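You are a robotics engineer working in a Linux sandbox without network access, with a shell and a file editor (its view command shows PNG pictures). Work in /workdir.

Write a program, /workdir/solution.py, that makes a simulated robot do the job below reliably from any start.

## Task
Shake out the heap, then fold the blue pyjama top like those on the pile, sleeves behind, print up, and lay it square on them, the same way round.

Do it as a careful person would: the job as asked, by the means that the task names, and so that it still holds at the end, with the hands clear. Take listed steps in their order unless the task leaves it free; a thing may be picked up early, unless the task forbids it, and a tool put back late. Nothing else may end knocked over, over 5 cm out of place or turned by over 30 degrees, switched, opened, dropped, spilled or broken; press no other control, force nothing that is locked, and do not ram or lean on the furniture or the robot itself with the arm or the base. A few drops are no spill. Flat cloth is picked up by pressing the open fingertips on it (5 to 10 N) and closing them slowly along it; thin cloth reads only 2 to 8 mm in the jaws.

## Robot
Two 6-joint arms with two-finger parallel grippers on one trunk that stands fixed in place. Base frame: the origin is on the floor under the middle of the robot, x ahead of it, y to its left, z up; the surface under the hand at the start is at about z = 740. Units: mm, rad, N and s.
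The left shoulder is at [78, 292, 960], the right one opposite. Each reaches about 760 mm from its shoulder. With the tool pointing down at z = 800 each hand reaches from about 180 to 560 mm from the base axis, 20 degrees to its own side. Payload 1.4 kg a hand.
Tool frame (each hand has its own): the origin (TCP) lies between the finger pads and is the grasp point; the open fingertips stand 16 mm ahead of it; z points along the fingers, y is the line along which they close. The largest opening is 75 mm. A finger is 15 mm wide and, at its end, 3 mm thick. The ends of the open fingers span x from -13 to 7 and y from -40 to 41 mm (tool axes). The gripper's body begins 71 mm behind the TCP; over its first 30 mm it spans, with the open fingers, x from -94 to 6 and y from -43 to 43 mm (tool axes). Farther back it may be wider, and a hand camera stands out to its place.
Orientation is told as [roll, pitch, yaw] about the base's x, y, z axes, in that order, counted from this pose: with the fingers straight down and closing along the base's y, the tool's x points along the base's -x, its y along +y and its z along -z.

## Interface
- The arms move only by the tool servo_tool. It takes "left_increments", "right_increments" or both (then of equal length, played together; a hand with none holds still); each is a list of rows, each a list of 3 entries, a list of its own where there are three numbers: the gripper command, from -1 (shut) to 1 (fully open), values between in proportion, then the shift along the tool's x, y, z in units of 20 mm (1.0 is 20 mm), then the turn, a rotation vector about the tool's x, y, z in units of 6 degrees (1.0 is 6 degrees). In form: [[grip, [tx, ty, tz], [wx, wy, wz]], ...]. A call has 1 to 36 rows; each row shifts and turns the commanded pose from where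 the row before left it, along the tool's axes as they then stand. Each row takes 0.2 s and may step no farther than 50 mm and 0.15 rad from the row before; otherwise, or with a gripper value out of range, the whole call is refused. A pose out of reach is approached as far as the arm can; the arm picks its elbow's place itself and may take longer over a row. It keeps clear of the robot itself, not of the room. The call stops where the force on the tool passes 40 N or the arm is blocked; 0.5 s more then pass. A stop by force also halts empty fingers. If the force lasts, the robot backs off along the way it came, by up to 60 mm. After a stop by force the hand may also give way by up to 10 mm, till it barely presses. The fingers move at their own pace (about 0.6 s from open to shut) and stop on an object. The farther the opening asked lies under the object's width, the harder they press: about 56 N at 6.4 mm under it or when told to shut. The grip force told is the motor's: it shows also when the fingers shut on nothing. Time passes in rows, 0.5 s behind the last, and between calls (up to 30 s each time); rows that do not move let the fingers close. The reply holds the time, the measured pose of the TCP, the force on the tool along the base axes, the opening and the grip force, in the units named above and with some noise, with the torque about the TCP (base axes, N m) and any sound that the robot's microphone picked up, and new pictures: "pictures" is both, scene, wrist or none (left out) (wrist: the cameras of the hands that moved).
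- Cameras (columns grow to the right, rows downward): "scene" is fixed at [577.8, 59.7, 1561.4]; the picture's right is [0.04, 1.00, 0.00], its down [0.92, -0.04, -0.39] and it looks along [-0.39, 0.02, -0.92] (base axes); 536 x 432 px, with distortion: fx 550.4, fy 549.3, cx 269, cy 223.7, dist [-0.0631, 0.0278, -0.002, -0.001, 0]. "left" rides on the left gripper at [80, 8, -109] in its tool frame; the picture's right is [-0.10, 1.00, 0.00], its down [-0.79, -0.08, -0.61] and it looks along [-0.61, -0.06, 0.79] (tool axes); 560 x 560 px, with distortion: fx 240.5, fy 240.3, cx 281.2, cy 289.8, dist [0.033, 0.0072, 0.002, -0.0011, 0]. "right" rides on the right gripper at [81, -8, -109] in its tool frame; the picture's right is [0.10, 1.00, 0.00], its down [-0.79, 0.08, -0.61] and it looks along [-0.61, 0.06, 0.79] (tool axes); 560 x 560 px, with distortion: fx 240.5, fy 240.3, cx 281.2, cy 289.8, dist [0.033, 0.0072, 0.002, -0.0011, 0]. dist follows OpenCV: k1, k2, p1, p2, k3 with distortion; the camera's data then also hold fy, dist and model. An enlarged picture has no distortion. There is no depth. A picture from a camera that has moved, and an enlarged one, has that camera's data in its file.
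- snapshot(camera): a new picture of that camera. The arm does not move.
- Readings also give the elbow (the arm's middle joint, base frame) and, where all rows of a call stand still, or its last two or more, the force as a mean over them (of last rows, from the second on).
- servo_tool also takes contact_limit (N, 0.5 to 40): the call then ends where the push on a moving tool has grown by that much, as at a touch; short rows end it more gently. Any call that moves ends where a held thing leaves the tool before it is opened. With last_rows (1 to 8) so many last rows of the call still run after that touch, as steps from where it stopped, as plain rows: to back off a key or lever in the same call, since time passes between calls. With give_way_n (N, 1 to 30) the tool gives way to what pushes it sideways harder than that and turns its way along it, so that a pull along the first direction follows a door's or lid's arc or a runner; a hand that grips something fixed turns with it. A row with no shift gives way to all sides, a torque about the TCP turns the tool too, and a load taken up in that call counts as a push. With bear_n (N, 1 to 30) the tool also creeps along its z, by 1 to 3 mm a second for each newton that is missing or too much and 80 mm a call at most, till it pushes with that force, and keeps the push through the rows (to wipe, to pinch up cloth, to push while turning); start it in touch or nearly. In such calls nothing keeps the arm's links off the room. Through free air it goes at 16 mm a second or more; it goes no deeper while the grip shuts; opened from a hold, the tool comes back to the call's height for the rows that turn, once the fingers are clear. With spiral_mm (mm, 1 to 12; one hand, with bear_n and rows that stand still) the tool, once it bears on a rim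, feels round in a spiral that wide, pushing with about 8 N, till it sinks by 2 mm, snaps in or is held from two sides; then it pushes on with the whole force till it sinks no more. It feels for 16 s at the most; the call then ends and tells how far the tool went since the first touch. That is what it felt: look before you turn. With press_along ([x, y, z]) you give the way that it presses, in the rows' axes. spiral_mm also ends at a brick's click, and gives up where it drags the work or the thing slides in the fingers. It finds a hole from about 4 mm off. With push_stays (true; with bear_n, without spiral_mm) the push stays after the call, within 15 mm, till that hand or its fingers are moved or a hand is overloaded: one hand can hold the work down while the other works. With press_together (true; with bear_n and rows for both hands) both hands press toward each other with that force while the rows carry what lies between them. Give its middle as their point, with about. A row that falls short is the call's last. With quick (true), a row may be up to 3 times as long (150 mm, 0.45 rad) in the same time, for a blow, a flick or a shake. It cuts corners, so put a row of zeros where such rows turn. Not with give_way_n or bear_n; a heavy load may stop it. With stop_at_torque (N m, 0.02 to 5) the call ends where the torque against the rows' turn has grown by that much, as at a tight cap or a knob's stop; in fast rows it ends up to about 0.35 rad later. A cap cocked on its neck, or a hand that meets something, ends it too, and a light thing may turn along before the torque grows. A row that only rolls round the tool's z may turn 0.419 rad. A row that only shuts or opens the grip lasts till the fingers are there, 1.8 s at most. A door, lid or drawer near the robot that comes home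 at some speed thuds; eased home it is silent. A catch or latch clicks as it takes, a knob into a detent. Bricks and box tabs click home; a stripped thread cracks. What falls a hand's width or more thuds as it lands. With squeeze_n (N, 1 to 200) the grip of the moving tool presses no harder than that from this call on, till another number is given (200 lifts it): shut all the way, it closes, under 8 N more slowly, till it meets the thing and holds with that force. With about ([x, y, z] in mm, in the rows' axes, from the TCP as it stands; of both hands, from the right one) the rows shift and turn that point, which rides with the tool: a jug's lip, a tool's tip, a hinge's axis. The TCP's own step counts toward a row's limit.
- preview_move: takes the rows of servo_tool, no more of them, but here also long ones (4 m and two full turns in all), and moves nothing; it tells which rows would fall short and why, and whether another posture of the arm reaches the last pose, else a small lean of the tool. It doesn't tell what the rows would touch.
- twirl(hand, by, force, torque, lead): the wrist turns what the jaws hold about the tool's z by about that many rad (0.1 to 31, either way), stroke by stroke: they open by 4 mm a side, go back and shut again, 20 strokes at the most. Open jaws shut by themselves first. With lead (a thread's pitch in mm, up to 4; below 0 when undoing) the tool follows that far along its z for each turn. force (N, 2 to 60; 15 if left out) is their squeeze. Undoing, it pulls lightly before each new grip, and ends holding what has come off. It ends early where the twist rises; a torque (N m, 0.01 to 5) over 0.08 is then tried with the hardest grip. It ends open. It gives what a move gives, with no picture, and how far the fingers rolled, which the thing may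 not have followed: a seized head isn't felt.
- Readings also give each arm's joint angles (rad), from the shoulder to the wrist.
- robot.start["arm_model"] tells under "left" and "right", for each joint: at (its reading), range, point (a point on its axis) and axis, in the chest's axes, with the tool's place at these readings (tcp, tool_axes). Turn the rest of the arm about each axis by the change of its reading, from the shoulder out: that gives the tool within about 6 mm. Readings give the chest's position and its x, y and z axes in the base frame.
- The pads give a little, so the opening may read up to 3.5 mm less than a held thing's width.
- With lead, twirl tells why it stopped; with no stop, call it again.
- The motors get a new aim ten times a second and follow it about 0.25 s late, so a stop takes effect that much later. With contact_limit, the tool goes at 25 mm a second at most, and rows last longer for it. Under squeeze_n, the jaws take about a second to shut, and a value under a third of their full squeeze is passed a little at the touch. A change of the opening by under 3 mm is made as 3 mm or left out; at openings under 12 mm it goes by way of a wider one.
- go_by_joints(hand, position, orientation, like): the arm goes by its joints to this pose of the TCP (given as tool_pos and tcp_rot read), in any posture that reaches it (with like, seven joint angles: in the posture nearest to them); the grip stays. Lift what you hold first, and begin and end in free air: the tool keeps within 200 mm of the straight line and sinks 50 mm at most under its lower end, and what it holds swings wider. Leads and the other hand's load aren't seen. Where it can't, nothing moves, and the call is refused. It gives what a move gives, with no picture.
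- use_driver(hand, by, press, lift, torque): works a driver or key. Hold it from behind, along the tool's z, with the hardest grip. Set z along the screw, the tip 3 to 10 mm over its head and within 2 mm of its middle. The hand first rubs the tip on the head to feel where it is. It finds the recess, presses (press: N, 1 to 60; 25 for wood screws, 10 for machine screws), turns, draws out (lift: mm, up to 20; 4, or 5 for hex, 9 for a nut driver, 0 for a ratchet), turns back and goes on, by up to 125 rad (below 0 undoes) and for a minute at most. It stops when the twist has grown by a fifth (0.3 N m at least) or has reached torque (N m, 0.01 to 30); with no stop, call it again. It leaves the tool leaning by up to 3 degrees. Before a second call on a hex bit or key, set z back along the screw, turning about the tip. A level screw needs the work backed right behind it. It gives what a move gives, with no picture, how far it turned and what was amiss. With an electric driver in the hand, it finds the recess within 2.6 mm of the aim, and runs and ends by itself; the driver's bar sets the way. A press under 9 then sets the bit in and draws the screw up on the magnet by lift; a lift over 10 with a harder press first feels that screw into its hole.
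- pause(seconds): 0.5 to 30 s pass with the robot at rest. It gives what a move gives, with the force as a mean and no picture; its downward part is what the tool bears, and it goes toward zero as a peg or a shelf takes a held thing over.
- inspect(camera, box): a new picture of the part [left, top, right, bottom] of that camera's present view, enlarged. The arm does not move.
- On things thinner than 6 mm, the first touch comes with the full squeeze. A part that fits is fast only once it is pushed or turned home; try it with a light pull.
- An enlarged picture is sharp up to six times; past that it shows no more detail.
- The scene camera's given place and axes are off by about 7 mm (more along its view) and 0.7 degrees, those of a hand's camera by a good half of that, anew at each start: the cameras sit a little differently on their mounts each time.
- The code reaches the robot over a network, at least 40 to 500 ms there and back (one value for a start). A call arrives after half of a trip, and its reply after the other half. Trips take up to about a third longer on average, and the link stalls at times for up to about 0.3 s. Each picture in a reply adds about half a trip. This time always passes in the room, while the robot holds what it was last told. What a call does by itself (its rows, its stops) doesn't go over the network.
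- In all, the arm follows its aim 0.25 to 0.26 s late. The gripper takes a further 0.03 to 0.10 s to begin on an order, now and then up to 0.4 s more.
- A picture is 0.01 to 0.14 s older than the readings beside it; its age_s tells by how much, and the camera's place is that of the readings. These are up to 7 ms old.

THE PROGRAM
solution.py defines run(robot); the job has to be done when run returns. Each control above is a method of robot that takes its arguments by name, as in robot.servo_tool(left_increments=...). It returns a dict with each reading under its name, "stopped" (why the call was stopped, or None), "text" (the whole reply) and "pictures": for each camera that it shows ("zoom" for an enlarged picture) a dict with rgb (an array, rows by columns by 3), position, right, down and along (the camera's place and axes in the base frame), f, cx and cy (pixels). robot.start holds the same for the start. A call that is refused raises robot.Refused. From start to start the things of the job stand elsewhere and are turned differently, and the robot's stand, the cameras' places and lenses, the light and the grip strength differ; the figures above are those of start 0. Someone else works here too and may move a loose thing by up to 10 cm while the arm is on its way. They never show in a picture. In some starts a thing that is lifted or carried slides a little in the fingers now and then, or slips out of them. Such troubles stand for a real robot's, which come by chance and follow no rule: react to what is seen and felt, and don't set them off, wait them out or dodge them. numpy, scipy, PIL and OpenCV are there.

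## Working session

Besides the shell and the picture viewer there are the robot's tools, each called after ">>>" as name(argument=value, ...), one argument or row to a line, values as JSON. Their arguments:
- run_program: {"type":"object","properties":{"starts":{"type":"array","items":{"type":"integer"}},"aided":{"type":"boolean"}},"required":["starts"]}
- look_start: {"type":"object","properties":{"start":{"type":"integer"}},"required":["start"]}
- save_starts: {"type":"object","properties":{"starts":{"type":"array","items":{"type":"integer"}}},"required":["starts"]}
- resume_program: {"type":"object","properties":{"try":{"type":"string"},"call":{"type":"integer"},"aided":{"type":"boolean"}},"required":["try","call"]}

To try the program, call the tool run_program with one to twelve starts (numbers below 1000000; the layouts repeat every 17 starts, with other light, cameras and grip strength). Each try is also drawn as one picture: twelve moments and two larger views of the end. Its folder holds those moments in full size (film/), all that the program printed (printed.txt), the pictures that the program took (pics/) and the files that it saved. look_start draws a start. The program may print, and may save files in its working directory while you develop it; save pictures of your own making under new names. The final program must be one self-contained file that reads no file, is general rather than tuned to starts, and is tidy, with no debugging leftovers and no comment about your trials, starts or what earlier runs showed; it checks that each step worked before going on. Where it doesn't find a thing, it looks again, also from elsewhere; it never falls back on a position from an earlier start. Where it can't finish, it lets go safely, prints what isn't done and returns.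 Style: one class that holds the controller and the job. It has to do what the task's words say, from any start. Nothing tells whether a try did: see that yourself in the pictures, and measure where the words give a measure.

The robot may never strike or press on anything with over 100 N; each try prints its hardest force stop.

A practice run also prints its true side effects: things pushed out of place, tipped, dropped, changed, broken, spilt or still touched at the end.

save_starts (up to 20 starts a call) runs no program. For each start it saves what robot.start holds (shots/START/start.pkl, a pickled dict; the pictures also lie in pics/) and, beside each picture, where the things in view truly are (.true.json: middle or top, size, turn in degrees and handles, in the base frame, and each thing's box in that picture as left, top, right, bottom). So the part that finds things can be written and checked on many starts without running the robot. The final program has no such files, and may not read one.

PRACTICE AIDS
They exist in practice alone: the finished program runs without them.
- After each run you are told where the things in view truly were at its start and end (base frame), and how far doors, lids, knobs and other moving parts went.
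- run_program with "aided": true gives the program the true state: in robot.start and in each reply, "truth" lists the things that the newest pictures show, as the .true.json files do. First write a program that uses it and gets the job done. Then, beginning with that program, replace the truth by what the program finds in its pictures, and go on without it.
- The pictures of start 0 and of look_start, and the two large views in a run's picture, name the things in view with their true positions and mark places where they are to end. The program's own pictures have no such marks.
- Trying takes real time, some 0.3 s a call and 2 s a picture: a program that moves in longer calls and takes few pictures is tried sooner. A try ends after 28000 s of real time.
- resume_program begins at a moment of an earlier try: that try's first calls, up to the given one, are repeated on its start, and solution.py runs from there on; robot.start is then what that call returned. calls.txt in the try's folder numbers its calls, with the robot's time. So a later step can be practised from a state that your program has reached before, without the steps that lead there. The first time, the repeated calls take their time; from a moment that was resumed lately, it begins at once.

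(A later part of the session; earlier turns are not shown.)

```bash
cd /workdir && cat dev/a_geom.py dev/b_arm.py
```

```text
"""Shakes out a crumpled pyjama top, folds it and lays it on the pile of folded ones.

Units are mm, degrees and N, in the robot's base frame. A pose is (position, rotation matrix) of a
hand's TCP. On the garment, s runs from the collar to the hem and t across it from its middle.
"""
import contextlib
import itertools
from collections import namedtuple

import cv2
import numpy as np
from scipy import ndimage
from scipy.optimize import least_squares
from scipy.spatial.transform import Rotation

HANDS = ("left", "right")
TABLE_Z = 740.0
PILE_Z = 782.0
PILE_HALF = np.array([114.5, 94.5])
PILE_GYRATION = 77.0  # of its friction on the table
PUSH_LEAN, PUSH_Z, PUSH_STEP, PUSH_GAIN, PUSH_GRIP = 6, 750.5, 16, 0.4, 0.77
PUSH_EFFORT = {"left": 2.5, "right": 1.0}
MOON = np.array([165.0, -10.0])  # (s, t) of the middle of the print's moon
# The print as discs (s and t from there, radius): the moon, the bite out of it, and the stars.
PRINT_DISCS = [(-8.8, 11.2, 39.8), (-24.1, 30.3, 33.1), (-27, 37, 8), (-32, -46, 5), (10, 67, 5), (38, -31, 5), (42, 41, 5)]
# Poses (radius, azimuth, z, tilt, spin) of the left and right hand from which the room is first seen.
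SURVEY = [((330, 8, 1030, 12, 30), (330, -10, 1030, 12, -30)), ((380, -35, 1060, 23, -30), (320, -55, 1060, 15, 30)),
          ((220, -25, 1110, 32), (220, 25, 1110, 32))]
PARKED = (230, 0, 1090, 25)
# Ways (s, height, tilt) along which the hands lay the top down: by its cuffs, by its hem, and by its middle.
CUFF_LAY = [(660, 350, 60), (640, 295, 55), (545, 185, 40), (430, 75, 20), (345, 15, 5)]
HEM_LAY = [(715, 455, 70), (690, 415, 65), (600, 320, 55), (500, 215, 45), (400, 110, 30), (312, 14, 10)]
HALF_LAY = [(290, 250, 35), (275, 190, 35), (180, 160, 35), (100, 105, 35), (45, 50, 40), (10, 12, 45)]
LAY_SHEAR, LAY_REST = 0.09, 6
PILE_LAY = [(-67, 311, 30), (8, 256, 35), (106, 202, 45), (79, 198, 45), (33, 132, 40), (-9, 80, 40), (-51, 36, 45), (-79, 14, 45)]
LINE_GAP, LINE_FORCE, HALF_TWIST = 4.0, 8.0, 12
CUFF_INSETS, CUFF_CLOSING, CUFF_OPENING, CUFF_SPIN, CUFF_REACH = [(-10, 0), (12, -12)], 48, 30, 30, 645
HEM_INSET, HEM_CLOSING, HEM_OPENING, HEM_TAUT = (4, 20), 0, 32, 10
HALF_LENGTH, MID_SKEW, MID_INSET, MID_OPENING, MID_TAUT = 221, -1.0, 20, 44, 15
SIDE_FOLD, SHOULDER_INSET, FOLD_INSET, LINE_OPENING, LINE_TAUT, LAY_FORWARD, OFFSET_GAIN = 86, 20, 18, 44, 15, 18, 0.65
UP = np.array([0.0, 0.0, 1.0])
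FINGERS_DOWN = np.diag([-1.0, 1.0, -1.0])
FINGERTIPS = np.array([-3.0, 0.0, 16.0])
FINGER_SLANTS = np.array([[22.0, 12.0], [22.0, -12.0], [0.0, 15.0], [0.0, -15.0]])  # of the shut fingers' edges, about y and x
OPEN_TIP = np.array([5.1, 39.6, 16.0])
CAMERA = np.array([80.0, 0.0, -109.0])
WRIST_TO_TCP = np.array([44.0, 0.0, 166.3])
ARM_BASE = {"left": np.array([60.0, 300.0, 960.0]), "right": np.array([60.0, -300.0, 960.0])}
SHOULDER, UPPER_ARM, FOREARM, FOREARM_BEND, WRIST = 20.0, 264.0, 252.24, 0.24018, 73.9
JOINT_MIN = np.array([-2.58, -1.535, 0.6, -1.535, 0.035, -2.059])
JOINT_MAX = np.array([2.58, 2.059, 3.054, 1.535, 3.106, 2.059])
JOINT_LAG = np.array([4.5, 15, 12, 12, 9.5, 8.3]) / 1000  # how far friction makes a joint trail its command
JOINT_SAG = np.array([0, -2, 7, -1, 0, 0]) / 1000
ARM_STIFFNESS = 65000.0  # N/mm downward, times the square of the reach
BODY = np.array([165.0, 432.0, 850.0])  # the front, side and top of the box that the robot stands on
KEEP_OUT = np.array([262.0, 494.0])  # fingertips near the table hardly get inside this box round the robot
# Spheres that wrap an arm: link (upper arm, forearm, wrist, tool), x and z on it, radius, and how far the centre
# stays from the robot's body and from the table.
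SPHERE_LINK, SPHERE_X, SPHERE_Z, SPHERE_RADIUS, BODY_GAP, TABLE_GAP = np.array([
    [0, 190, 0, 40, 60, 0], [0, 266, 0, 55, 60, 0], [1, 68, 43, 52, 60, 50], [1, 122, 34, 38, 60, 50],
    [1, 184, 12, 33, 60, 50], [1, 256, 0, 42, 60, 60], [2, 0, -78, 38, 55, 60], [2, 50, -82, 35, 55, 40],
    [2, 90, -88, 29, 55, 40], [3, -44, -130, 42, 65, 60], [3, -44, -90, 52, 80, 55], [3, -28, -55, 42, 74, 38],
    [3, -10, -25, 26, 54, 15], [3, 0, 0, 20, 44, -99], [3, 25, -115, 18, 34, 25], [3, 80, -109, 22, 34, 26]]).T


def turn(axis, degrees):
    """Rotation matrix about the x (0), y (1) or z (2) axis."""
    c, s = np.cos(np.radians(degrees)), np.sin(np.radians(degrees))
    i, j = (axis + 1) % 3, (axis + 2) % 3
    matrix = np.eye(3)
    matrix[i, i], matrix[i, j], matrix[j, i], matrix[j, j] = c, -s, s, c
    return matrix


def from_rotvec(vector):
    return Rotation.from_rotvec(vector).as_matrix()


def to_rotvec(matrix):
    return Rotation.from_matrix(matrix).as_rotvec()


def unit(degrees):
    return np.stack([np.cos(np.radians(degrees)), np.sin(np.radians(degrees))], axis=-1)


def bearing(vector):
    return np.degrees(np.arctan2(np.asarray(vector)[..., 1], np.asarray(vector)[..., 0]))


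def wrap(degrees, period=360.0):
    return (degrees + period / 2) % period - period / 2


def at_height(xy, z):
    return np.array([xy[0], xy[1], z], float)


def attitude(heading, tilt, spin=0.0):
    """Fingers that lean by tilt toward the heading; at no spin they close across the heading."""
    return turn(2, heading) @ turn(1, -tilt) @ turn(2, spin) @ FINGERS_DOWN


def joints_for(hand, pose):
    """Joint angles (rad) that give a pose; where the arm is too short, the elbow's lies far beyond its range."""
    position, rotation = pose[:2]
    wrist = position - rotation @ WRIST_TO_TCP - ARM_BASE[hand]
    pan = np.arctan2(wrist[1], wrist[0])
    into_plane = turn(2, -np.degrees(pan))
    fingers, wrist = into_plane @ rotation[:, 2], into_plane @ wrist
    side, pitch = np.arcsin(np.clip(fingers[1], -1, 1)), np.arctan2(fingers[0], -fingers[2])
    u, v = wrist[0] - SHOULDER - WRIST * np.sin(pitch), wrist[2] + WRIST * np.cos(pitch)
    span = np.hypot(u, v)
    cosine = (UPPER_ARM ** 2 + span ** 2 - FOREARM ** 2) / (2 * UPPER_ARM * span)
    upper = np.arctan2(v, u) + np.arccos(np.clip(cosine, -1, 1))
    fore = np.arctan2(v - UPPER_ARM * np.sin(upper), u - UPPER_ARM * np.cos(upper)) - FOREARM_BEND
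    lacking = max(span - UPPER_ARM - FOREARM, 0) / 50
    roll = (turn(1, -np.degrees(pitch)) @ turn(0, np.degrees(side))).T @ into_plane @ rotation @ FINGERS_DOWN
    return np.array([pan, np.pi / 2 - upper, upper - fore - lacking, np.pi / 2 + fore - pitch, np.pi / 2 + side,
                     np.arctan2(roll[1, 0], roll[0, 0])])


def pose_for(hand, joints):
    upper = np.pi / 2 - joints[1]
    fore = upper - joints[2] + FOREARM_BEND
    pitch = np.pi - joints[1] - joints[2] - joints[3]
    wrist = np.array([SHOULDER + UPPER_ARM * np.cos(upper) + FOREARM * np.cos(fore) + WRIST * np.sin(pitch), 0.0,
                      UPPER_ARM * np.sin(upper) + FOREARM * np.sin(fore) - WRIST * np.cos(pitch)])
    pan = turn(2, np.degrees(joints[0]))
    rotation = (pan @ turn(1, -np.degrees(pitch)) @ turn(0, np.degrees(joints[4]) - 90)
                @ turn(2, np.degrees(joints[5])) @ FINGERS_DOWN)
    return ARM_BASE[hand] + pan @ wrist + rotation @ WRIST_TO_TCP, rotation


def spheres(hand, pose, joints):
    """Centres of the spheres that wrap an arm."""
    upper = np.pi / 2 - joints[1]
    slopes = np.exp(1j * np.array([upper, upper - joints[2] + FOREARM_BEND, np.pi - joints[1:4].sum()]))
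    starts = SHOULDER + np.cumsum([0, UPPER_ARM * slopes[0], FOREARM * slopes[1]])
    on_arm = SPHERE_LINK < 3
    link = SPHERE_LINK[on_arm]
    flat = starts[link] + slopes[link] * (SPHERE_X + 1j * SPHERE_Z)[on_arm]
    arm = ARM_BASE[hand] + np.array([flat.real * np.cos(joints[0]), flat.real * np.sin(joints[0]), flat.imag]).T
    return np.vstack([arm, pose[0] + np.array([SPHERE_X, SPHERE_Z]).T[~on_arm] @ pose[1][:, ::2].T])


def sphere_gaps(left, right):
    return np.linalg.norm(left[:, None] - right, axis=2) - SPHERE_RADIUS[:, None] - SPHERE_RADIUS


def gap_between(poses):
    """The free space between the two arms at {hand: pose}."""
    return float(sphere_gaps(*(spheres(hand, poses[hand], joints_for(hand, poses[hand])) for hand in HANDS)).min())


def tips_of(pose):
    return pose[0] + pose[1] @ FINGERTIPS


def on_tips(point, rotation):
    """The pose whose lowest fingertip edge is at a point."""
    return np.array(point, float) - rotation @ FINGERTIPS + UP * 9 * abs(rotation[2, 0]), rotation


def raised(pose, height):
    return pose[0] + UP * height, pose[1]


def backed(pose, distance):
    return pose[0] - distance * pose[1][:, 2], pose[1]


def azimuth(hand, point):
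    return bearing(np.asarray(point)[..., :2] - ARM_BASE[hand][:2])


def radial_pose(hand, radius, azimuth, z, tilt, spin=0.0):
    return at_height(ARM_BASE[hand][:2] + radius * unit(azimuth), z), attitude(azimuth, tilt, spin)


def off_box(points, half):
    """How far points lie outside a box round the origin."""
    beyond = np.abs(points) - half
    return np.linalg.norm(np.maximum(beyond, 0), axis=-1) + np.minimum(beyond.max(axis=-1), 0)


def hardship(value, easy, utmost):
    """A cost that begins where a value passes what is easy, and grows steeply beyond the utmost."""
    share = np.maximum((value - easy) / (utmost - easy), 0)
    return 4 * share ** 2 + 6 * share ** 4


def print_pattern():
    """Weights, on cells of 2 mm round the moon's middle, of where the print lies."""
    cells = np.moveaxis(np.mgrid[-80:81:2, -80:81:2], 0, -1)
    outer, inner, *stars = (np.clip((radius - np.linalg.norm(cells - (s, t), axis=2)) / 3 + 0.5, 0, 1)
                            for s, t, radius in PRINT_DISCS)
    pattern = np.maximum(outer - inner, 0) + 1.5 * sum(stars)
    return (pattern / pattern.sum()).astype(np.float32)


def box_pattern(half):
    """Weights, on cells of 2 mm, of a rectangle's rim: positive inside its edges and negative outside."""
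    outside = (np.abs(np.moveaxis(np.mgrid[-180:181:2, -180:181:2], 0, -1)) - half).max(axis=2)
    pattern = -np.tanh(outside / 3) * (np.abs(outside) < 26)
    return (pattern / np.abs(pattern).sum()).astype(np.float32)


Outline = namedtuple("Outline", "grid mask z views")  # the cells at height z that the top covers in some views


class Unfinished(Exception):
    """The job cannot go on; the message tells why."""


class Setback(Exception):
    """A step did not work, and the top has to be spread out anew; the message tells why."""


class Frame:
    """Plane coordinates (s, t) with their origin and the heading of s in the base frame, and a grid on them."""

    def __init__(self, origin, heading, s_range=(-400, 400), t_range=(-400, 400), cell=2.0):
        self.origin, self.heading, self.cell = np.array(origin[:2], float), heading, cell
        self.s, self.t = np.arange(*s_range, cell), np.arange(*t_range, cell)
        self.shape = len(self.s), len(self.t)

    def xy(self, s, t):
        return self.origin + np.multiply.outer(s, unit(self.heading)) + np.multiply.outer(t, unit(self.heading + 90))

    def st(self, xy):
        return (np.asarray(xy)[..., :2] - self.origin) @ np.array([unit(self.heading), unit(self.heading + 90)]).T

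    def moved(self, s, t, degrees=0.0):
        return Frame(self.xy(s, t), self.heading + degrees)

    def offset_of(self, other):
        """How far another frame lies from this one, and by how many degrees it is turned."""
        return np.linalg.norm(other.origin - self.origin), abs(wrap(other.heading - self.heading))

    def grid(self, s_range, t_range, cell=2.0):
        return Frame(self.origin, self.heading, s_range, t_range, cell)

    def points(self, z):
        return np.dstack([self.xy(*np.meshgrid(self.s, self.t, indexing="ij")), np.full(self.shape, z)])

    def cells(self, mask):
        """The (s, t) of a mask's cells."""
        return np.c_[self.s[rows], self.t[columns]]




class TopFolder:
    """The controller of both arms and their cameras, and the folding job."""

    def __init__(self, robot):
        self.robot = robot
        self.reply = robot.start
        self.wrist_error = {hand: np.zeros(6) for hand in HANDS}
        self.mount_error = {hand: np.zeros(3) for hand in HANDS}
        self.seat_error = {hand: np.zeros(3) for hand in HANDS}
        self.opening = {hand: float(self.reply[hand + "_finger_gap"]) for hand in HANDS}
        self.sent = {hand: self.read_pose(hand) for hand in HANDS}
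        self.adrift = set()
        self.white, self.print_offsets = {}, {}
        self.room_yaw = None
        self.table = None
        self.home = self.pile = self.pushes_home = None
        self.spread_at = self.halve_at = self.pile_at = None

    # ------------------------------------------------------------------ postures

    def read_pose(self, hand):
        rotation = Rotation.from_euler("xyz", self.reply[hand + "_tcp_rot"]).as_matrix() @ FINGERS_DOWN
        return np.array(self.reply[hand + "_tool_pos"], float), rotation

    def shifted(self, hand, pose, sign):
        """Turns a pose as read into the true one (sign 1), or a true one into its reading (sign -1)."""
        joints = joints_for(hand, pose)
        return pose_for(hand, joints + sign * self.wrist_error[hand]) if joints[2] > FOREARM_BEND else pose[:2]

    def pose(self, hand):
        return self.shifted(hand, self.read_pose(hand), 1)

    def aim(self, hand):
        return self.shifted(hand, self.sent[hand], 1)

    def strains(self, poses, pile=None):
        """By how much poses (about mm) pass the margins kept from the joints' ends, the robot, the table and a pile.

        The second result tells how far the two arms come inside the margin between them.
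        """
        own, centres = [], {}
        for hand, pose in poses.items():
            joints = joints_for(hand, pose)
            centres[hand] = places = spheres(hand, pose, joints)
            joints = joints - self.wrist_error[hand]
            below = TABLE_GAP + TABLE_Z - places[:, 2]
            own += [(0.1 - np.minimum(joints - JOINT_MIN, JOINT_MAX - joints)) * 120, BODY_GAP - off_box(places, BODY),
                    105 - np.linalg.norm(places - ARM_BASE[hand], axis=1), below]
            if pile:
                own.append(np.minimum(below + PILE_Z - TABLE_Z, SPHERE_RADIUS - off_box(pile.st(places), PILE_HALF)))
        mutual = 45 - sphere_gaps(centres["left"], centres["right"]).min(axis=1) if len(poses) == 2 else np.zeros(1)
        return np.maximum(np.concatenate(own), 0), np.maximum(mutual, 0)

    def arranged(self, points, wishes, guesses=None, twist=15.0, lean=25.0, level=1.0, pile=None, rises=(0,)):
        """Poses with the fingertips at points that fit the arms, turned as near to the wished rotations as can be.

        twist and lean tell by how many degrees they may readily differ; level, how far (sine) the closing line may
        slope. Gives the cost and the poses; the cost is infinite where they do not fit.
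        """
        hands, guesses = list(points), guesses or wishes

        def poses_of(values):
            return {hand: on_tips(points[hand], from_rotvec(values[3 * index:][:3]) @ guesses[hand])
                    for index, hand in enumerate(hands)}

        def misfit(values):
            poses = poses_of(values)
            parts = [values / 1.2]
            for rise in rises:
                own, mutual = self.strains({hand: raised(pose, rise) for hand, pose in poses.items()}, pile)
                parts += [own, mutual / 8]
            for hand, (_, rotation) in poses.items():
                turned = wrap(bearing(rotation[:, 1]) - bearing(wishes[hand][:, 1]))
                parts += [[turned / twist, rotation[2, 1] / level], (rotation - wishes[hand])[:, 2] / np.radians(lean)]
            return np.concatenate(parts)

        fit = least_squares(misfit, np.zeros(3 * len(hands)), x_scale=0.3, ftol=1e-3, xtol=1e-3, max_nfev=40)
        poses = poses_of(fit.x)
        own, mutual = self.strains(poses, pile)
        return (fit.cost if own.max() < 7 and mutual.max() < 38 else np.inf), poses

    def fitted(self, points, wishes, guesses=None, twist=15.0):
        """As arranged, but the hands turn farther from the wished rotations where nothing else fits."""
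        for slack, start in ((1, guesses), (3, guesses), (3, {hand: attitude(azimuth(hand, points[hand]), 15) for hand in points})):
            cost, poses = self.arranged(points, wishes, start, twist * slack, 25 * slack)
            if np.isfinite(cost):
                return poses
        raise Unfinished("a place is out of the arms' reach")

    def eased(self, hand, pose):
        """The pose, leant and turned as far as the arm needs to fit."""
        if self.strains({hand: pose})[0].max() < 7:
            return pose
        return self.fitted({hand: tips_of(pose) - UP * 9 * abs(pose[1][2, 0])}, {hand: pose[1]})[hand]

    # ------------------------------------------------------------------ moves

    def play(self, paths, **options):
        """Plays lists of (position, rotation, opening), one entry a row; tells whether all of it was done."""
        count = len(next(iter(paths.values())))
        if count > 36:
            return (self.play({hand: path[:count // 2] for hand, path in paths.items()}, **options)
                    and self.play({hand: path[count // 2:] for hand, path in paths.items()}, **options))
        ends, rows = {}, {}
        for hand, path in paths.items():
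            position, rotation = self.sent[hand]
            rows[hand + "_increments"] = steps = []
            for entry in path:
                next_position, next_rotation = self.shifted(hand, entry, -1)
                steps.append([float(np.clip(entry[2] / 37.5 - 1, -1, 1)),
                              (rotation.T @ (next_position - position) / 20).tolist(),
                              (to_rotvec(rotation.T @ next_rotation) / np.radians(6)).tolist()])
                position, rotation = next_position, next_rotation
            ends[hand] = position, rotation
        self.reply = self.robot.servo_tool(**rows, **options)
        self.sent.update(ends)
        for hand, path in paths.items():
            self.opening[hand] = path[-1][2]
            if self.reply["stopped"] or hand + " hand out of reach" in self.reply["text"]:
                self.sent[hand] = self.read_pose(hand)
                self.adrift.add(hand)
        return not self.reply["stopped"] and all(np.linalg.norm(self.sent[hand][0] - ends[hand][0]) < 25 for hand in paths)

    def regain(self, hand):
        """Sets a hand's commanded pose anew, which is known only roughly once a move has been cut short."""
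        position, rotation = self.sent[hand]
        with contextlib.suppress(self.robot.Refused):
            self.reply = self.robot.go_by_joints(
                hand=hand, position=position.tolist(), like=list(self.reply[hand + "_joint angles"]),
                orientation=Rotation.from_matrix(rotation @ FINGERS_DOWN).as_euler("xyz").tolist())
            self.adrift.remove(hand)

    @staticmethod
    def between(hand, start, end, count, by_joints):
        shares = np.arange(1, count + 1) / count
        if by_joints:
            first, last = joints_for(hand, start), joints_for(hand, end)
            return [pose_for(hand, first + (last - first) * share) for share in shares]
        twist = to_rotvec(start[1].T @ end[1])
        return [(start[0] + (end[0] - start[0]) * share, start[1] @ from_rotvec(twist * share)) for share in shares]

    def rows_through(self, ways, step, by_joints=False, max_turn=0.135):
        """Cuts equally long lists of poses into rows that the hands can play together."""
        paths = {hand: [] for hand in ways}
        here = {hand: self.aim(hand) for hand in ways}
        for index in range(len(next(iter(ways.values())))):
            count = 1
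            while True:
                legs = {hand: self.between(hand, here[hand], ways[hand][index], count, by_joints) for hand in ways}
                need = max(max(np.linalg.norm(b[0] - a[0]) / step, np.linalg.norm(to_rotvec(a[1].T @ b[1])) / max_turn)
                           for hand, leg in legs.items() for a, b in zip([here[hand]] + leg, leg))
                if need <= 1:
                    break
                if count > 100:
                    raise Unfinished("there is no smooth way to a pose")
                count = max(count + 1, int(count * need))
            for hand, leg in legs.items():
                paths[hand] += [pose + (self.opening[hand],) for pose in leg]
                here[hand] = leg[-1]
        return paths

    def move(self, ways, step=45.0, by_joints=False, settle=0, **options):
        """Moves hands through poses ({hand: pose or list of poses}), then rests for some rows."""
        ways = {hand: [self.eased(hand, pose) for pose in (way if isinstance(way, list) else [way])]
                for hand, way in ways.items()}
        paths = self.rows_through(ways, step, by_joints, 0.4 if options.get("quick") else 0.135)
        return self.play({hand: path + path[-1:] * settle for hand, path in paths.items()}, **options)

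    def least_gap(self, paths):
        """The least free space between the arms along paths; a hand that has none stands still."""
        count = len(next(iter(paths.values())))
        return min(gap_between({hand: paths[hand][row] if hand in paths else self.aim(hand) for hand in HANDS})
                   for row in range(count))

    def travel(self, poses, **options):
        """Moves free hands to poses by their joints: together, or one after the other where that is safer."""
        for hand in self.adrift & set(poses):
            if self.sent[hand][0][2] > TABLE_Z + 80:
                self.regain(hand)
        ways = {hand: [self.eased(hand, pose)] for hand, pose in poses.items()}
        if len(poses) == 2:
            plans = [ways]
            for first, second in (HANDS, HANDS[::-1]):
                here, there = {hand: [self.aim(hand)] for hand in HANDS}, [radial_pose(second, *PARKED)]
                plans += [{first: ways[first] * 2, second: here[second] + ways[second]},
                          {first: here[first] + ways[first] * 2, second: there * 2 + ways[second]}]
            ways = max(plans, key=lambda plan: min(self.least_gap(self.rows_through(plan, 45, True)), 45) - 6 * len(plan["left"]))
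        return self.move(ways, by_joints=True, settle=1, **options)

    def jaws(self, hands, opening):
        return self.play({hand: [self.aim(hand) + (opening,)] for hand in hands})

    def holds(self, hand):
        return self.opening[hand] == 0 and 0.7 < self.reply[hand + "_finger_gap"] < 20

    def park(self, hand):
        self.travel({hand: radial_pose(hand, *PARKED)})
```

```bash
cd /workdir && cat dev/h_job.py
```

```text
    # ------------------------------------------------------------------- job

    def see_top(self, guess, s, z):
        """The top's outline from above a guessed frame's place s, and its own frame, from its print at height z."""
        outline = self.find_top(self.look(guess.xy(s, 0)), (TABLE_Z + 2 + z) / 2)
        frames = {view["camera"]: frame for view in outline.views if (frame := self.print_frame(view, guess, z))}
        if not frames:
            raise Setback("the print does not show")
        moon = np.mean([frame.xy(*MOON) for frame in frames.values()], axis=0)
        self.print_offsets = {hand: np.clip(frame.xy(*MOON) - moon, -20, 20) for hand, frame in frames.items()}
        return outline, Frame(moon, bearing(sum(unit(frame.heading) for frame in frames.values()))).moved(*-MOON)

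    def cuffs(self, outline, heaped):
        """The sleeves' ends, the left hand's first.

        They lie beside the print if that shows, else at a heap's two ends, else about where the hands last laid them.
        """
        cells = self.cells_of(outline)
        hull = cv2.convexHull(cells.astype(np.float32))[:, 0].astype(float)
        guess = Frame(cells.mean(axis=0), self.spread_at.heading + 160).moved(*-MOON)
        top = np.ptp(hull, axis=0).max() > 300 and self.print_frame(outline.views[-1], guess, outline.z, 130, 80)
        if top or not heaped:
            s, t = (top or self.spread_at.moved(CUFF_LAY[-1][0] + 105, 0, 180)).st(hull).T
            return hull[[np.argmax(side * t - 0.5 * np.abs(s - 105)) for side in (-1, 1)]]
        apart = np.linalg.norm(hull[:, None] - hull, axis=2)
        ends = hull[list(np.unravel_index(apart.argmax(), apart.shape))]
        return ends[np.argsort(ends @ unit(-55))]

    def draw_closer(self, outline, point, goal):
        """Draws the cloth at a point, or as near to it as a hand reaches, some way toward a goal."""
        near, far = sorted(HANDS, key=lambda hand: np.linalg.norm(point - ARM_BASE[hand][:2]))
        cells = self.cells_of(outline._replace(mask=ndimage.binary_erosion(outline.mask, iterations=4)))
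        beyond = np.maximum(np.linalg.norm(cells - ARM_BASE[near][:2], axis=1) - CUFF_REACH + 15, 0) + np.maximum(10 - self.on_table(cells), 0)
        point = cells[np.argmin(np.linalg.norm(cells - point, axis=1) + 10 * beyond)]
        self.park(far)
        self.pinch(self.grasps_at({near: at_height(point, TABLE_Z + 3)}, bearing(point - cells.mean(axis=0)) + CUFF_CLOSING, 30),
                   outline, 30, hover=120)
        goal = point + np.clip(np.linalg.norm(point - ARM_BASE[far][:2]) - 580, 60, 190) * unit(bearing(goal - point))
        self.carry(self.ways_through([({near: at_height(point, TABLE_Z + 28)}, 15), ({near: at_height(goal, TABLE_Z + 14)}, 15)], twist=40), step=25)
        self.let_go([near], rise=110)

    def cuff_grasps(self, outline, heaped):
        """Grasps at the cuffs; a cuff that its hand cannot reach is first drawn closer."""
        for _ in range(4):
            ends = self.cuffs(outline, heaped)
            axis = bearing(ends[0] - ends[1])
            points = {hand: at_height(Frame(end, axis).xy(*inset), TABLE_Z + 3) for hand, end, inset in zip(HANDS, ends, CUFF_INSETS)}
            lacks = {hand: max(np.linalg.norm((point - ARM_BASE[hand])[:2]) - CUFF_REACH, -self.on_table(point[:2]))
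                     for hand, point in points.items()}
            worse = max(HANDS, key=lacks.get)
            grasps = lacks[worse] < 0 and self.grasps_at(points, axis + CUFF_CLOSING, 20)
            if grasps:
                return grasps, outline
            self.draw_closer(outline, points[worse][:2], self.spread_at.xy(450, 130 if worse == "left" else -130))
            outline = self.find_top(self.look(ends.mean(axis=0)))
        raise Setback("the top cannot be reached as it lies")

    def shake_out(self, outline, heaped):
        """Lifts the top by its cuffs, stretches and shakes it, and lays it on its front with the hem far and free."""
        self.pinch(*self.cuff_grasps(outline, heaped), CUFF_OPENING, hover=120, force=6)
        frame, spins = self.spread_at, (0, CUFF_SPIN)
        self.carry({hand: raised(self.aim(hand), 120) for hand in HANDS})
        self.carry(self.pair(frame, [(450, 260, 30)], 350, 15, spins), by_joints=True)
        for width in (420, 460, 500):
            self.carry(self.pair(frame, [(440, 350, 35)], width, 15, spins), settle=1)
            if width - self.hands_apart() > 22:
                break
        width = min(width, self.hands_apart() + 10)
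        self.shake(80, 2)
        self.carry(self.pair(frame, CUFF_LAY[:1], width, 15, spins), step=35, settle=2)
        self.carry(self.pair(frame, CUFF_LAY[1:], width, 15, spins), step=38)
        self.let_go(opening=30)
        return self.find_top(self.look(frame.xy(450, 0)))

    def spread(self, outline):
        """Lifts the top by the corners of its hem and lays it flat on its back."""
        frame = self.spread_at
        cells = frame.st(self.cells_of(outline))
        cells = cells[cells[:, 0] > cells[:, 0].max() - 110]
        corners = np.array([cells[np.argmax(cells @ (1, 0.8 * side))] for side in (1, -1)])
        hem = Frame(frame.xy(*corners.mean(axis=0)), frame.heading + bearing(corners[0] - corners[1]) - 90)
        width = np.linalg.norm(corners[0] - corners[1])
        self.note("hem", corners.round().tolist(), round(width))
        if not 270 < width < 340:
            raise Setback("the hem does not lie free")
        points = self.abreast(hem, [(-HEM_INSET[0], 2, 0)], width - 2 * HEM_INSET[1])[0][0]
        self.pinch(self.grasps_at(points, hem.heading + HEM_CLOSING, 25), outline, HEM_OPENING, force=6)
        width = self.hands_apart() + HEM_TAUT
        self.carry(self.ways_through(self.abreast(frame, [(560, 150, 30), (460, 400, 45)], width - 20), heading=frame.heading, twist=25))
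        self.carry(self.ways_through(self.abreast(frame, [(460, 480, 55)], width), heading=frame.heading, twist=25), settle=1)
        self.note("hem width", round(width), round(self.hands_apart()))
        self.shake(80, 2)
        self.lay(self.ways_through(self.abreast(frame, HEM_LAY, width), heading=frame.heading, twist=25), 4)

    def lay(self, ways, rest):
        """Carries the top to the start of ways, lets it come to rest, lays it along them and lets go."""
        self.carry({hand: way[0] for hand, way in ways.items()}, step=35, settle=rest)
        self.carry({hand: way[1:] for hand, way in ways.items()}, step=30, settle=1)
        self.let_go()

    def halve(self, leeway):
        """Lifts the flat top by its sides at half its length, and lays it down with the lower half behind."""
        outline, top = self.see_top(self.spread_at.moved(HEM_LAY[-1][0] + 405, 0, 180), 200, TABLE_Z + 6)
        cells = top.st(self.cells_of(outline))
        sides = np.array([np.percentile(np.r_[0, cells[np.abs(cells[:, 0] - s) < 6, 1]], (0, 100)) for s in (250, 280, 310)]).mean(axis=0)
        self.note("FLAT", round(top.heading), "s", cells[:, 0].min().round(), cells[:, 0].max().round(), "sides", sides)
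        if max(np.abs(sides - (-153, 153)).max(), cells[:, 0].min() - 10, 395 - cells[:, 0].max()) > 22 * leeway:
            raise Setback("the top does not lie flat")
        middle = top.moved(HALF_LENGTH, sides.mean(), 180 + MID_SKEW)
        points = self.abreast(middle, [(0, 2, 0)], np.ptp(sides) - 2 * MID_INSET)[0][0]
        self.pinch(self.grasps_at(points, middle.heading + 180, reversal=1.2), outline, MID_OPENING, by_print=top.heading)
        width = self.hands_apart() + MID_TAUT
        self.carry(self.ways_through(self.abreast(middle, [(0, 100, 15), (0, 200, 25), (0, 290, 30)], width), twist=25), step=40)
        self.shake(40, 1)
        self.note("mid width", round(np.ptp(sides) - 2 * MID_INSET), round(width), round(self.hands_apart()))
        self.lay(self.ways_through(self.abreast(self.halve_at, HALF_LAY, width), wrap(self.halve_at.heading - middle.heading),
                                   self.halve_at.heading, twist=HALF_TWIST), 3)

    def see_half(self, leeway):
        """The halved top's outline, its frame and its length from the collar to the fold."""
        outline, printed = self.see_top(self.halve_at.moved(228, 0, 180), 120, TABLE_Z + 14)
        cells, across = printed.st(self.cells_of(outline)), np.arange(-90, 91, 10)
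        slope, length = np.polyfit(across, [cells[np.abs(cells[:, 1] - t) < 5, 0].max(initial=0) for t in across], 1)
        skew = np.degrees(np.arctan(slope))
        top = printed.moved(*MOON, -skew / 2).moved(*-MOON)
        cells = top.st(self.cells_of(outline))
        body = cells[np.abs(cells[:, 1]) < SIDE_FOLD, 0]
        self.note("HALF L", round(length), "skew", round(skew, 1), "packet", cells.min(axis=0).round(), cells.max(axis=0).round(), "body", body.min().round())
        if max(abs(length - 217) / 16, abs(skew) / 8, abs(body.min()) / 22) > leeway:
            raise Setback("the fold across the top is not straight")
        return outline, top, length

    def pile_offsets(self):
        """How far across the pile each hand finds it from where the right one saw it."""
        self.park("right")
        off = self.pile.st(self.see_pile(self.pile, hand="left").origin)
        self.note("left offset", off)
        return {"left": at_height(np.clip(off[1], -20, 20) * OFFSET_GAIN * unit(self.pile.heading + 90), 0), "right": np.zeros(3)}

    def fold_onto_pile(self, leeway):
        """Lifts the halved top along one side's fold, so that this sleeve hangs behind, and lays it on the pile over the other."""
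        offsets = self.pile_offsets()
        outline, top, length = self.see_half(1.5 * leeway)
        cells = top.st(self.cells_of(outline))
        # The pinch at the shoulder has to catch the hem below it too.
        ends = {"right": np.clip(2 * length - 416, 26, 50) + SHOULDER_INSET,
                "left": cells[np.abs(cells[:, 1] - SIDE_FOLD) < 6, 0].max() - FOLD_INSET}
        points = {hand: at_height(top.xy(ends[hand], SIDE_FOLD), TABLE_Z + 3) for hand in HANDS}
        grasps = self.pinch(self.grasps_at(points, top.heading + 90), outline, LINE_OPENING, force=LINE_FORCE, spread=30,
                            by_print=top.heading + 90)
        for inward in (12, 24):
            if self.reply["right_finger_gap"] > LINE_GAP:
                break
            self.note("thin", self.reply["right_finger_gap"])
            self.jaws(["right"], LINE_OPENING)
            self.move({"right": raised(self.pose("right"), 30)})
            self.press_and_close({"right": (grasps["right"][0] + at_height(inward * unit(top.heading), 0), grasps["right"][1])},
                                 LINE_OPENING, LINE_FORCE + 1)
            ends["right"] += 12
        middle, width = (ends["left"] + ends["right"]) / 2, self.hands_apart() + LINE_TAUT
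        line = top.moved(middle, SIDE_FOLD, -90)
        self.carry(self.ways_through(self.abreast(line, [(5, 60, 10), (30, 200, 20), (40, 340, 30)], width), twist=25), step=40)
        if self.reply["right_finger_gap"] < LINE_GAP - 0.4:
            self.note("THIN", self.reply["right_finger_gap"])
        across = self.pile.moved(length / 2 - middle + LAY_FORWARD, 0, 90)
        self.lay_on_pile(across, width, offsets, wrap(across.heading - line.heading), PILE_LAY)
        self.jaws(HANDS, 25)
        self.move({hand: backed(self.aim(hand), 30) for hand in HANDS}, step=20)
        self.move(self.ways_through([({hand: tips_of(self.aim(hand)) + at_height(30 * unit(across.heading + side * 90), 70)
                                       for hand, side in zip(HANDS, (1, -1))}, 10)], twist=40), step=30)

    def lay_on_pile(self, across, width, offsets, turned, path, step=25):
        # Hanging, the top leans toward its fold, so the hands stay toward the collar by a share of their height.
        stations = [({hand: point + offsets[hand] + at_height(LAY_SHEAR * (point[2] - PILE_Z) * unit(self.pile.heading), 0)
                      for hand, point in points.items()}, tilt)
                    for points, tilt in self.abreast(across, [(-80, 345, 30)] + path, width, PILE_Z)]
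        self.carry(self.ways_through(stations[:1], turned, twist=25), step=35, settle=LAY_REST)
        self.note("line width", round(width), round(self.hands_apart()))
        self.carry(self.ways_through(stations[1:], heading=across.heading, twist=25), step=step, settle=1)

    def inspect_result(self):
        """How far the folded top's edges (fold, collar, and both sides) lie outside those of the pile."""
        self.park("left")
        view, grid = self.look_down(self.pile.origin), self.pile.grid((-220, 220), (-220, 220))
        cells = grid.cells((self.patches([view], grid, (PILE_Z + 6, PILE_Z + 20), "top") + [np.ones(grid.shape, bool)])[0])
        self.note("RESULT", cells.min(axis=0), cells.max(axis=0), "area", len(cells) * 4)

    def put_down(self):
        """Lays whatever the hands still hold on the table, lets go and lifts both hands clear."""
        place = self.spread_at.moved(330, 0) if self.pile is self.home else self.halve_at
        stations = self.abreast(place, [(180, 260, 30), (30, 30, 10)], np.clip(self.hands_apart(), 200, 280))
        holding = [hand for hand in HANDS if self.holds(hand)]
        for hand in HANDS:
            if hand not in holding:
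                self.jaws([hand], 40.0)
                self.move({hand: raised(self.aim(hand), max(TABLE_Z + 120 - self.aim(hand)[0][2], 1))})
                self.park(hand)
        if holding:
            self.move(self.ways_through([({hand: points[hand] for hand in holding}, tilt) for points, tilt in stations], twist=90), step=30)
            self.let_go(holding, 40.0, 110)

    def work(self):
        outline = self.survey()
        self.plan_layout()
        for leeway in (1.0, 1.2, 1.5, 2.0):
            try:
                self.spread(self.shake_out(outline, heaped=leeway == 1))
                self.halve(leeway)
                self.see_half(leeway)
                self.fetch_pile()
                self.fold_onto_pile(leeway)
                break
            except Setback as setback:
                self.note("SETBACK", setback)
                self.put_down()
                if self.pile is not self.home:
                    self.return_pile(False)
                outline = self.find_top(self.look(self.spread_at.xy(480, 0)))
        else:
            raise Unfinished("the top is not folded")
        self.inspect_result()
        self.return_pile(True)
        self.park("right")
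```

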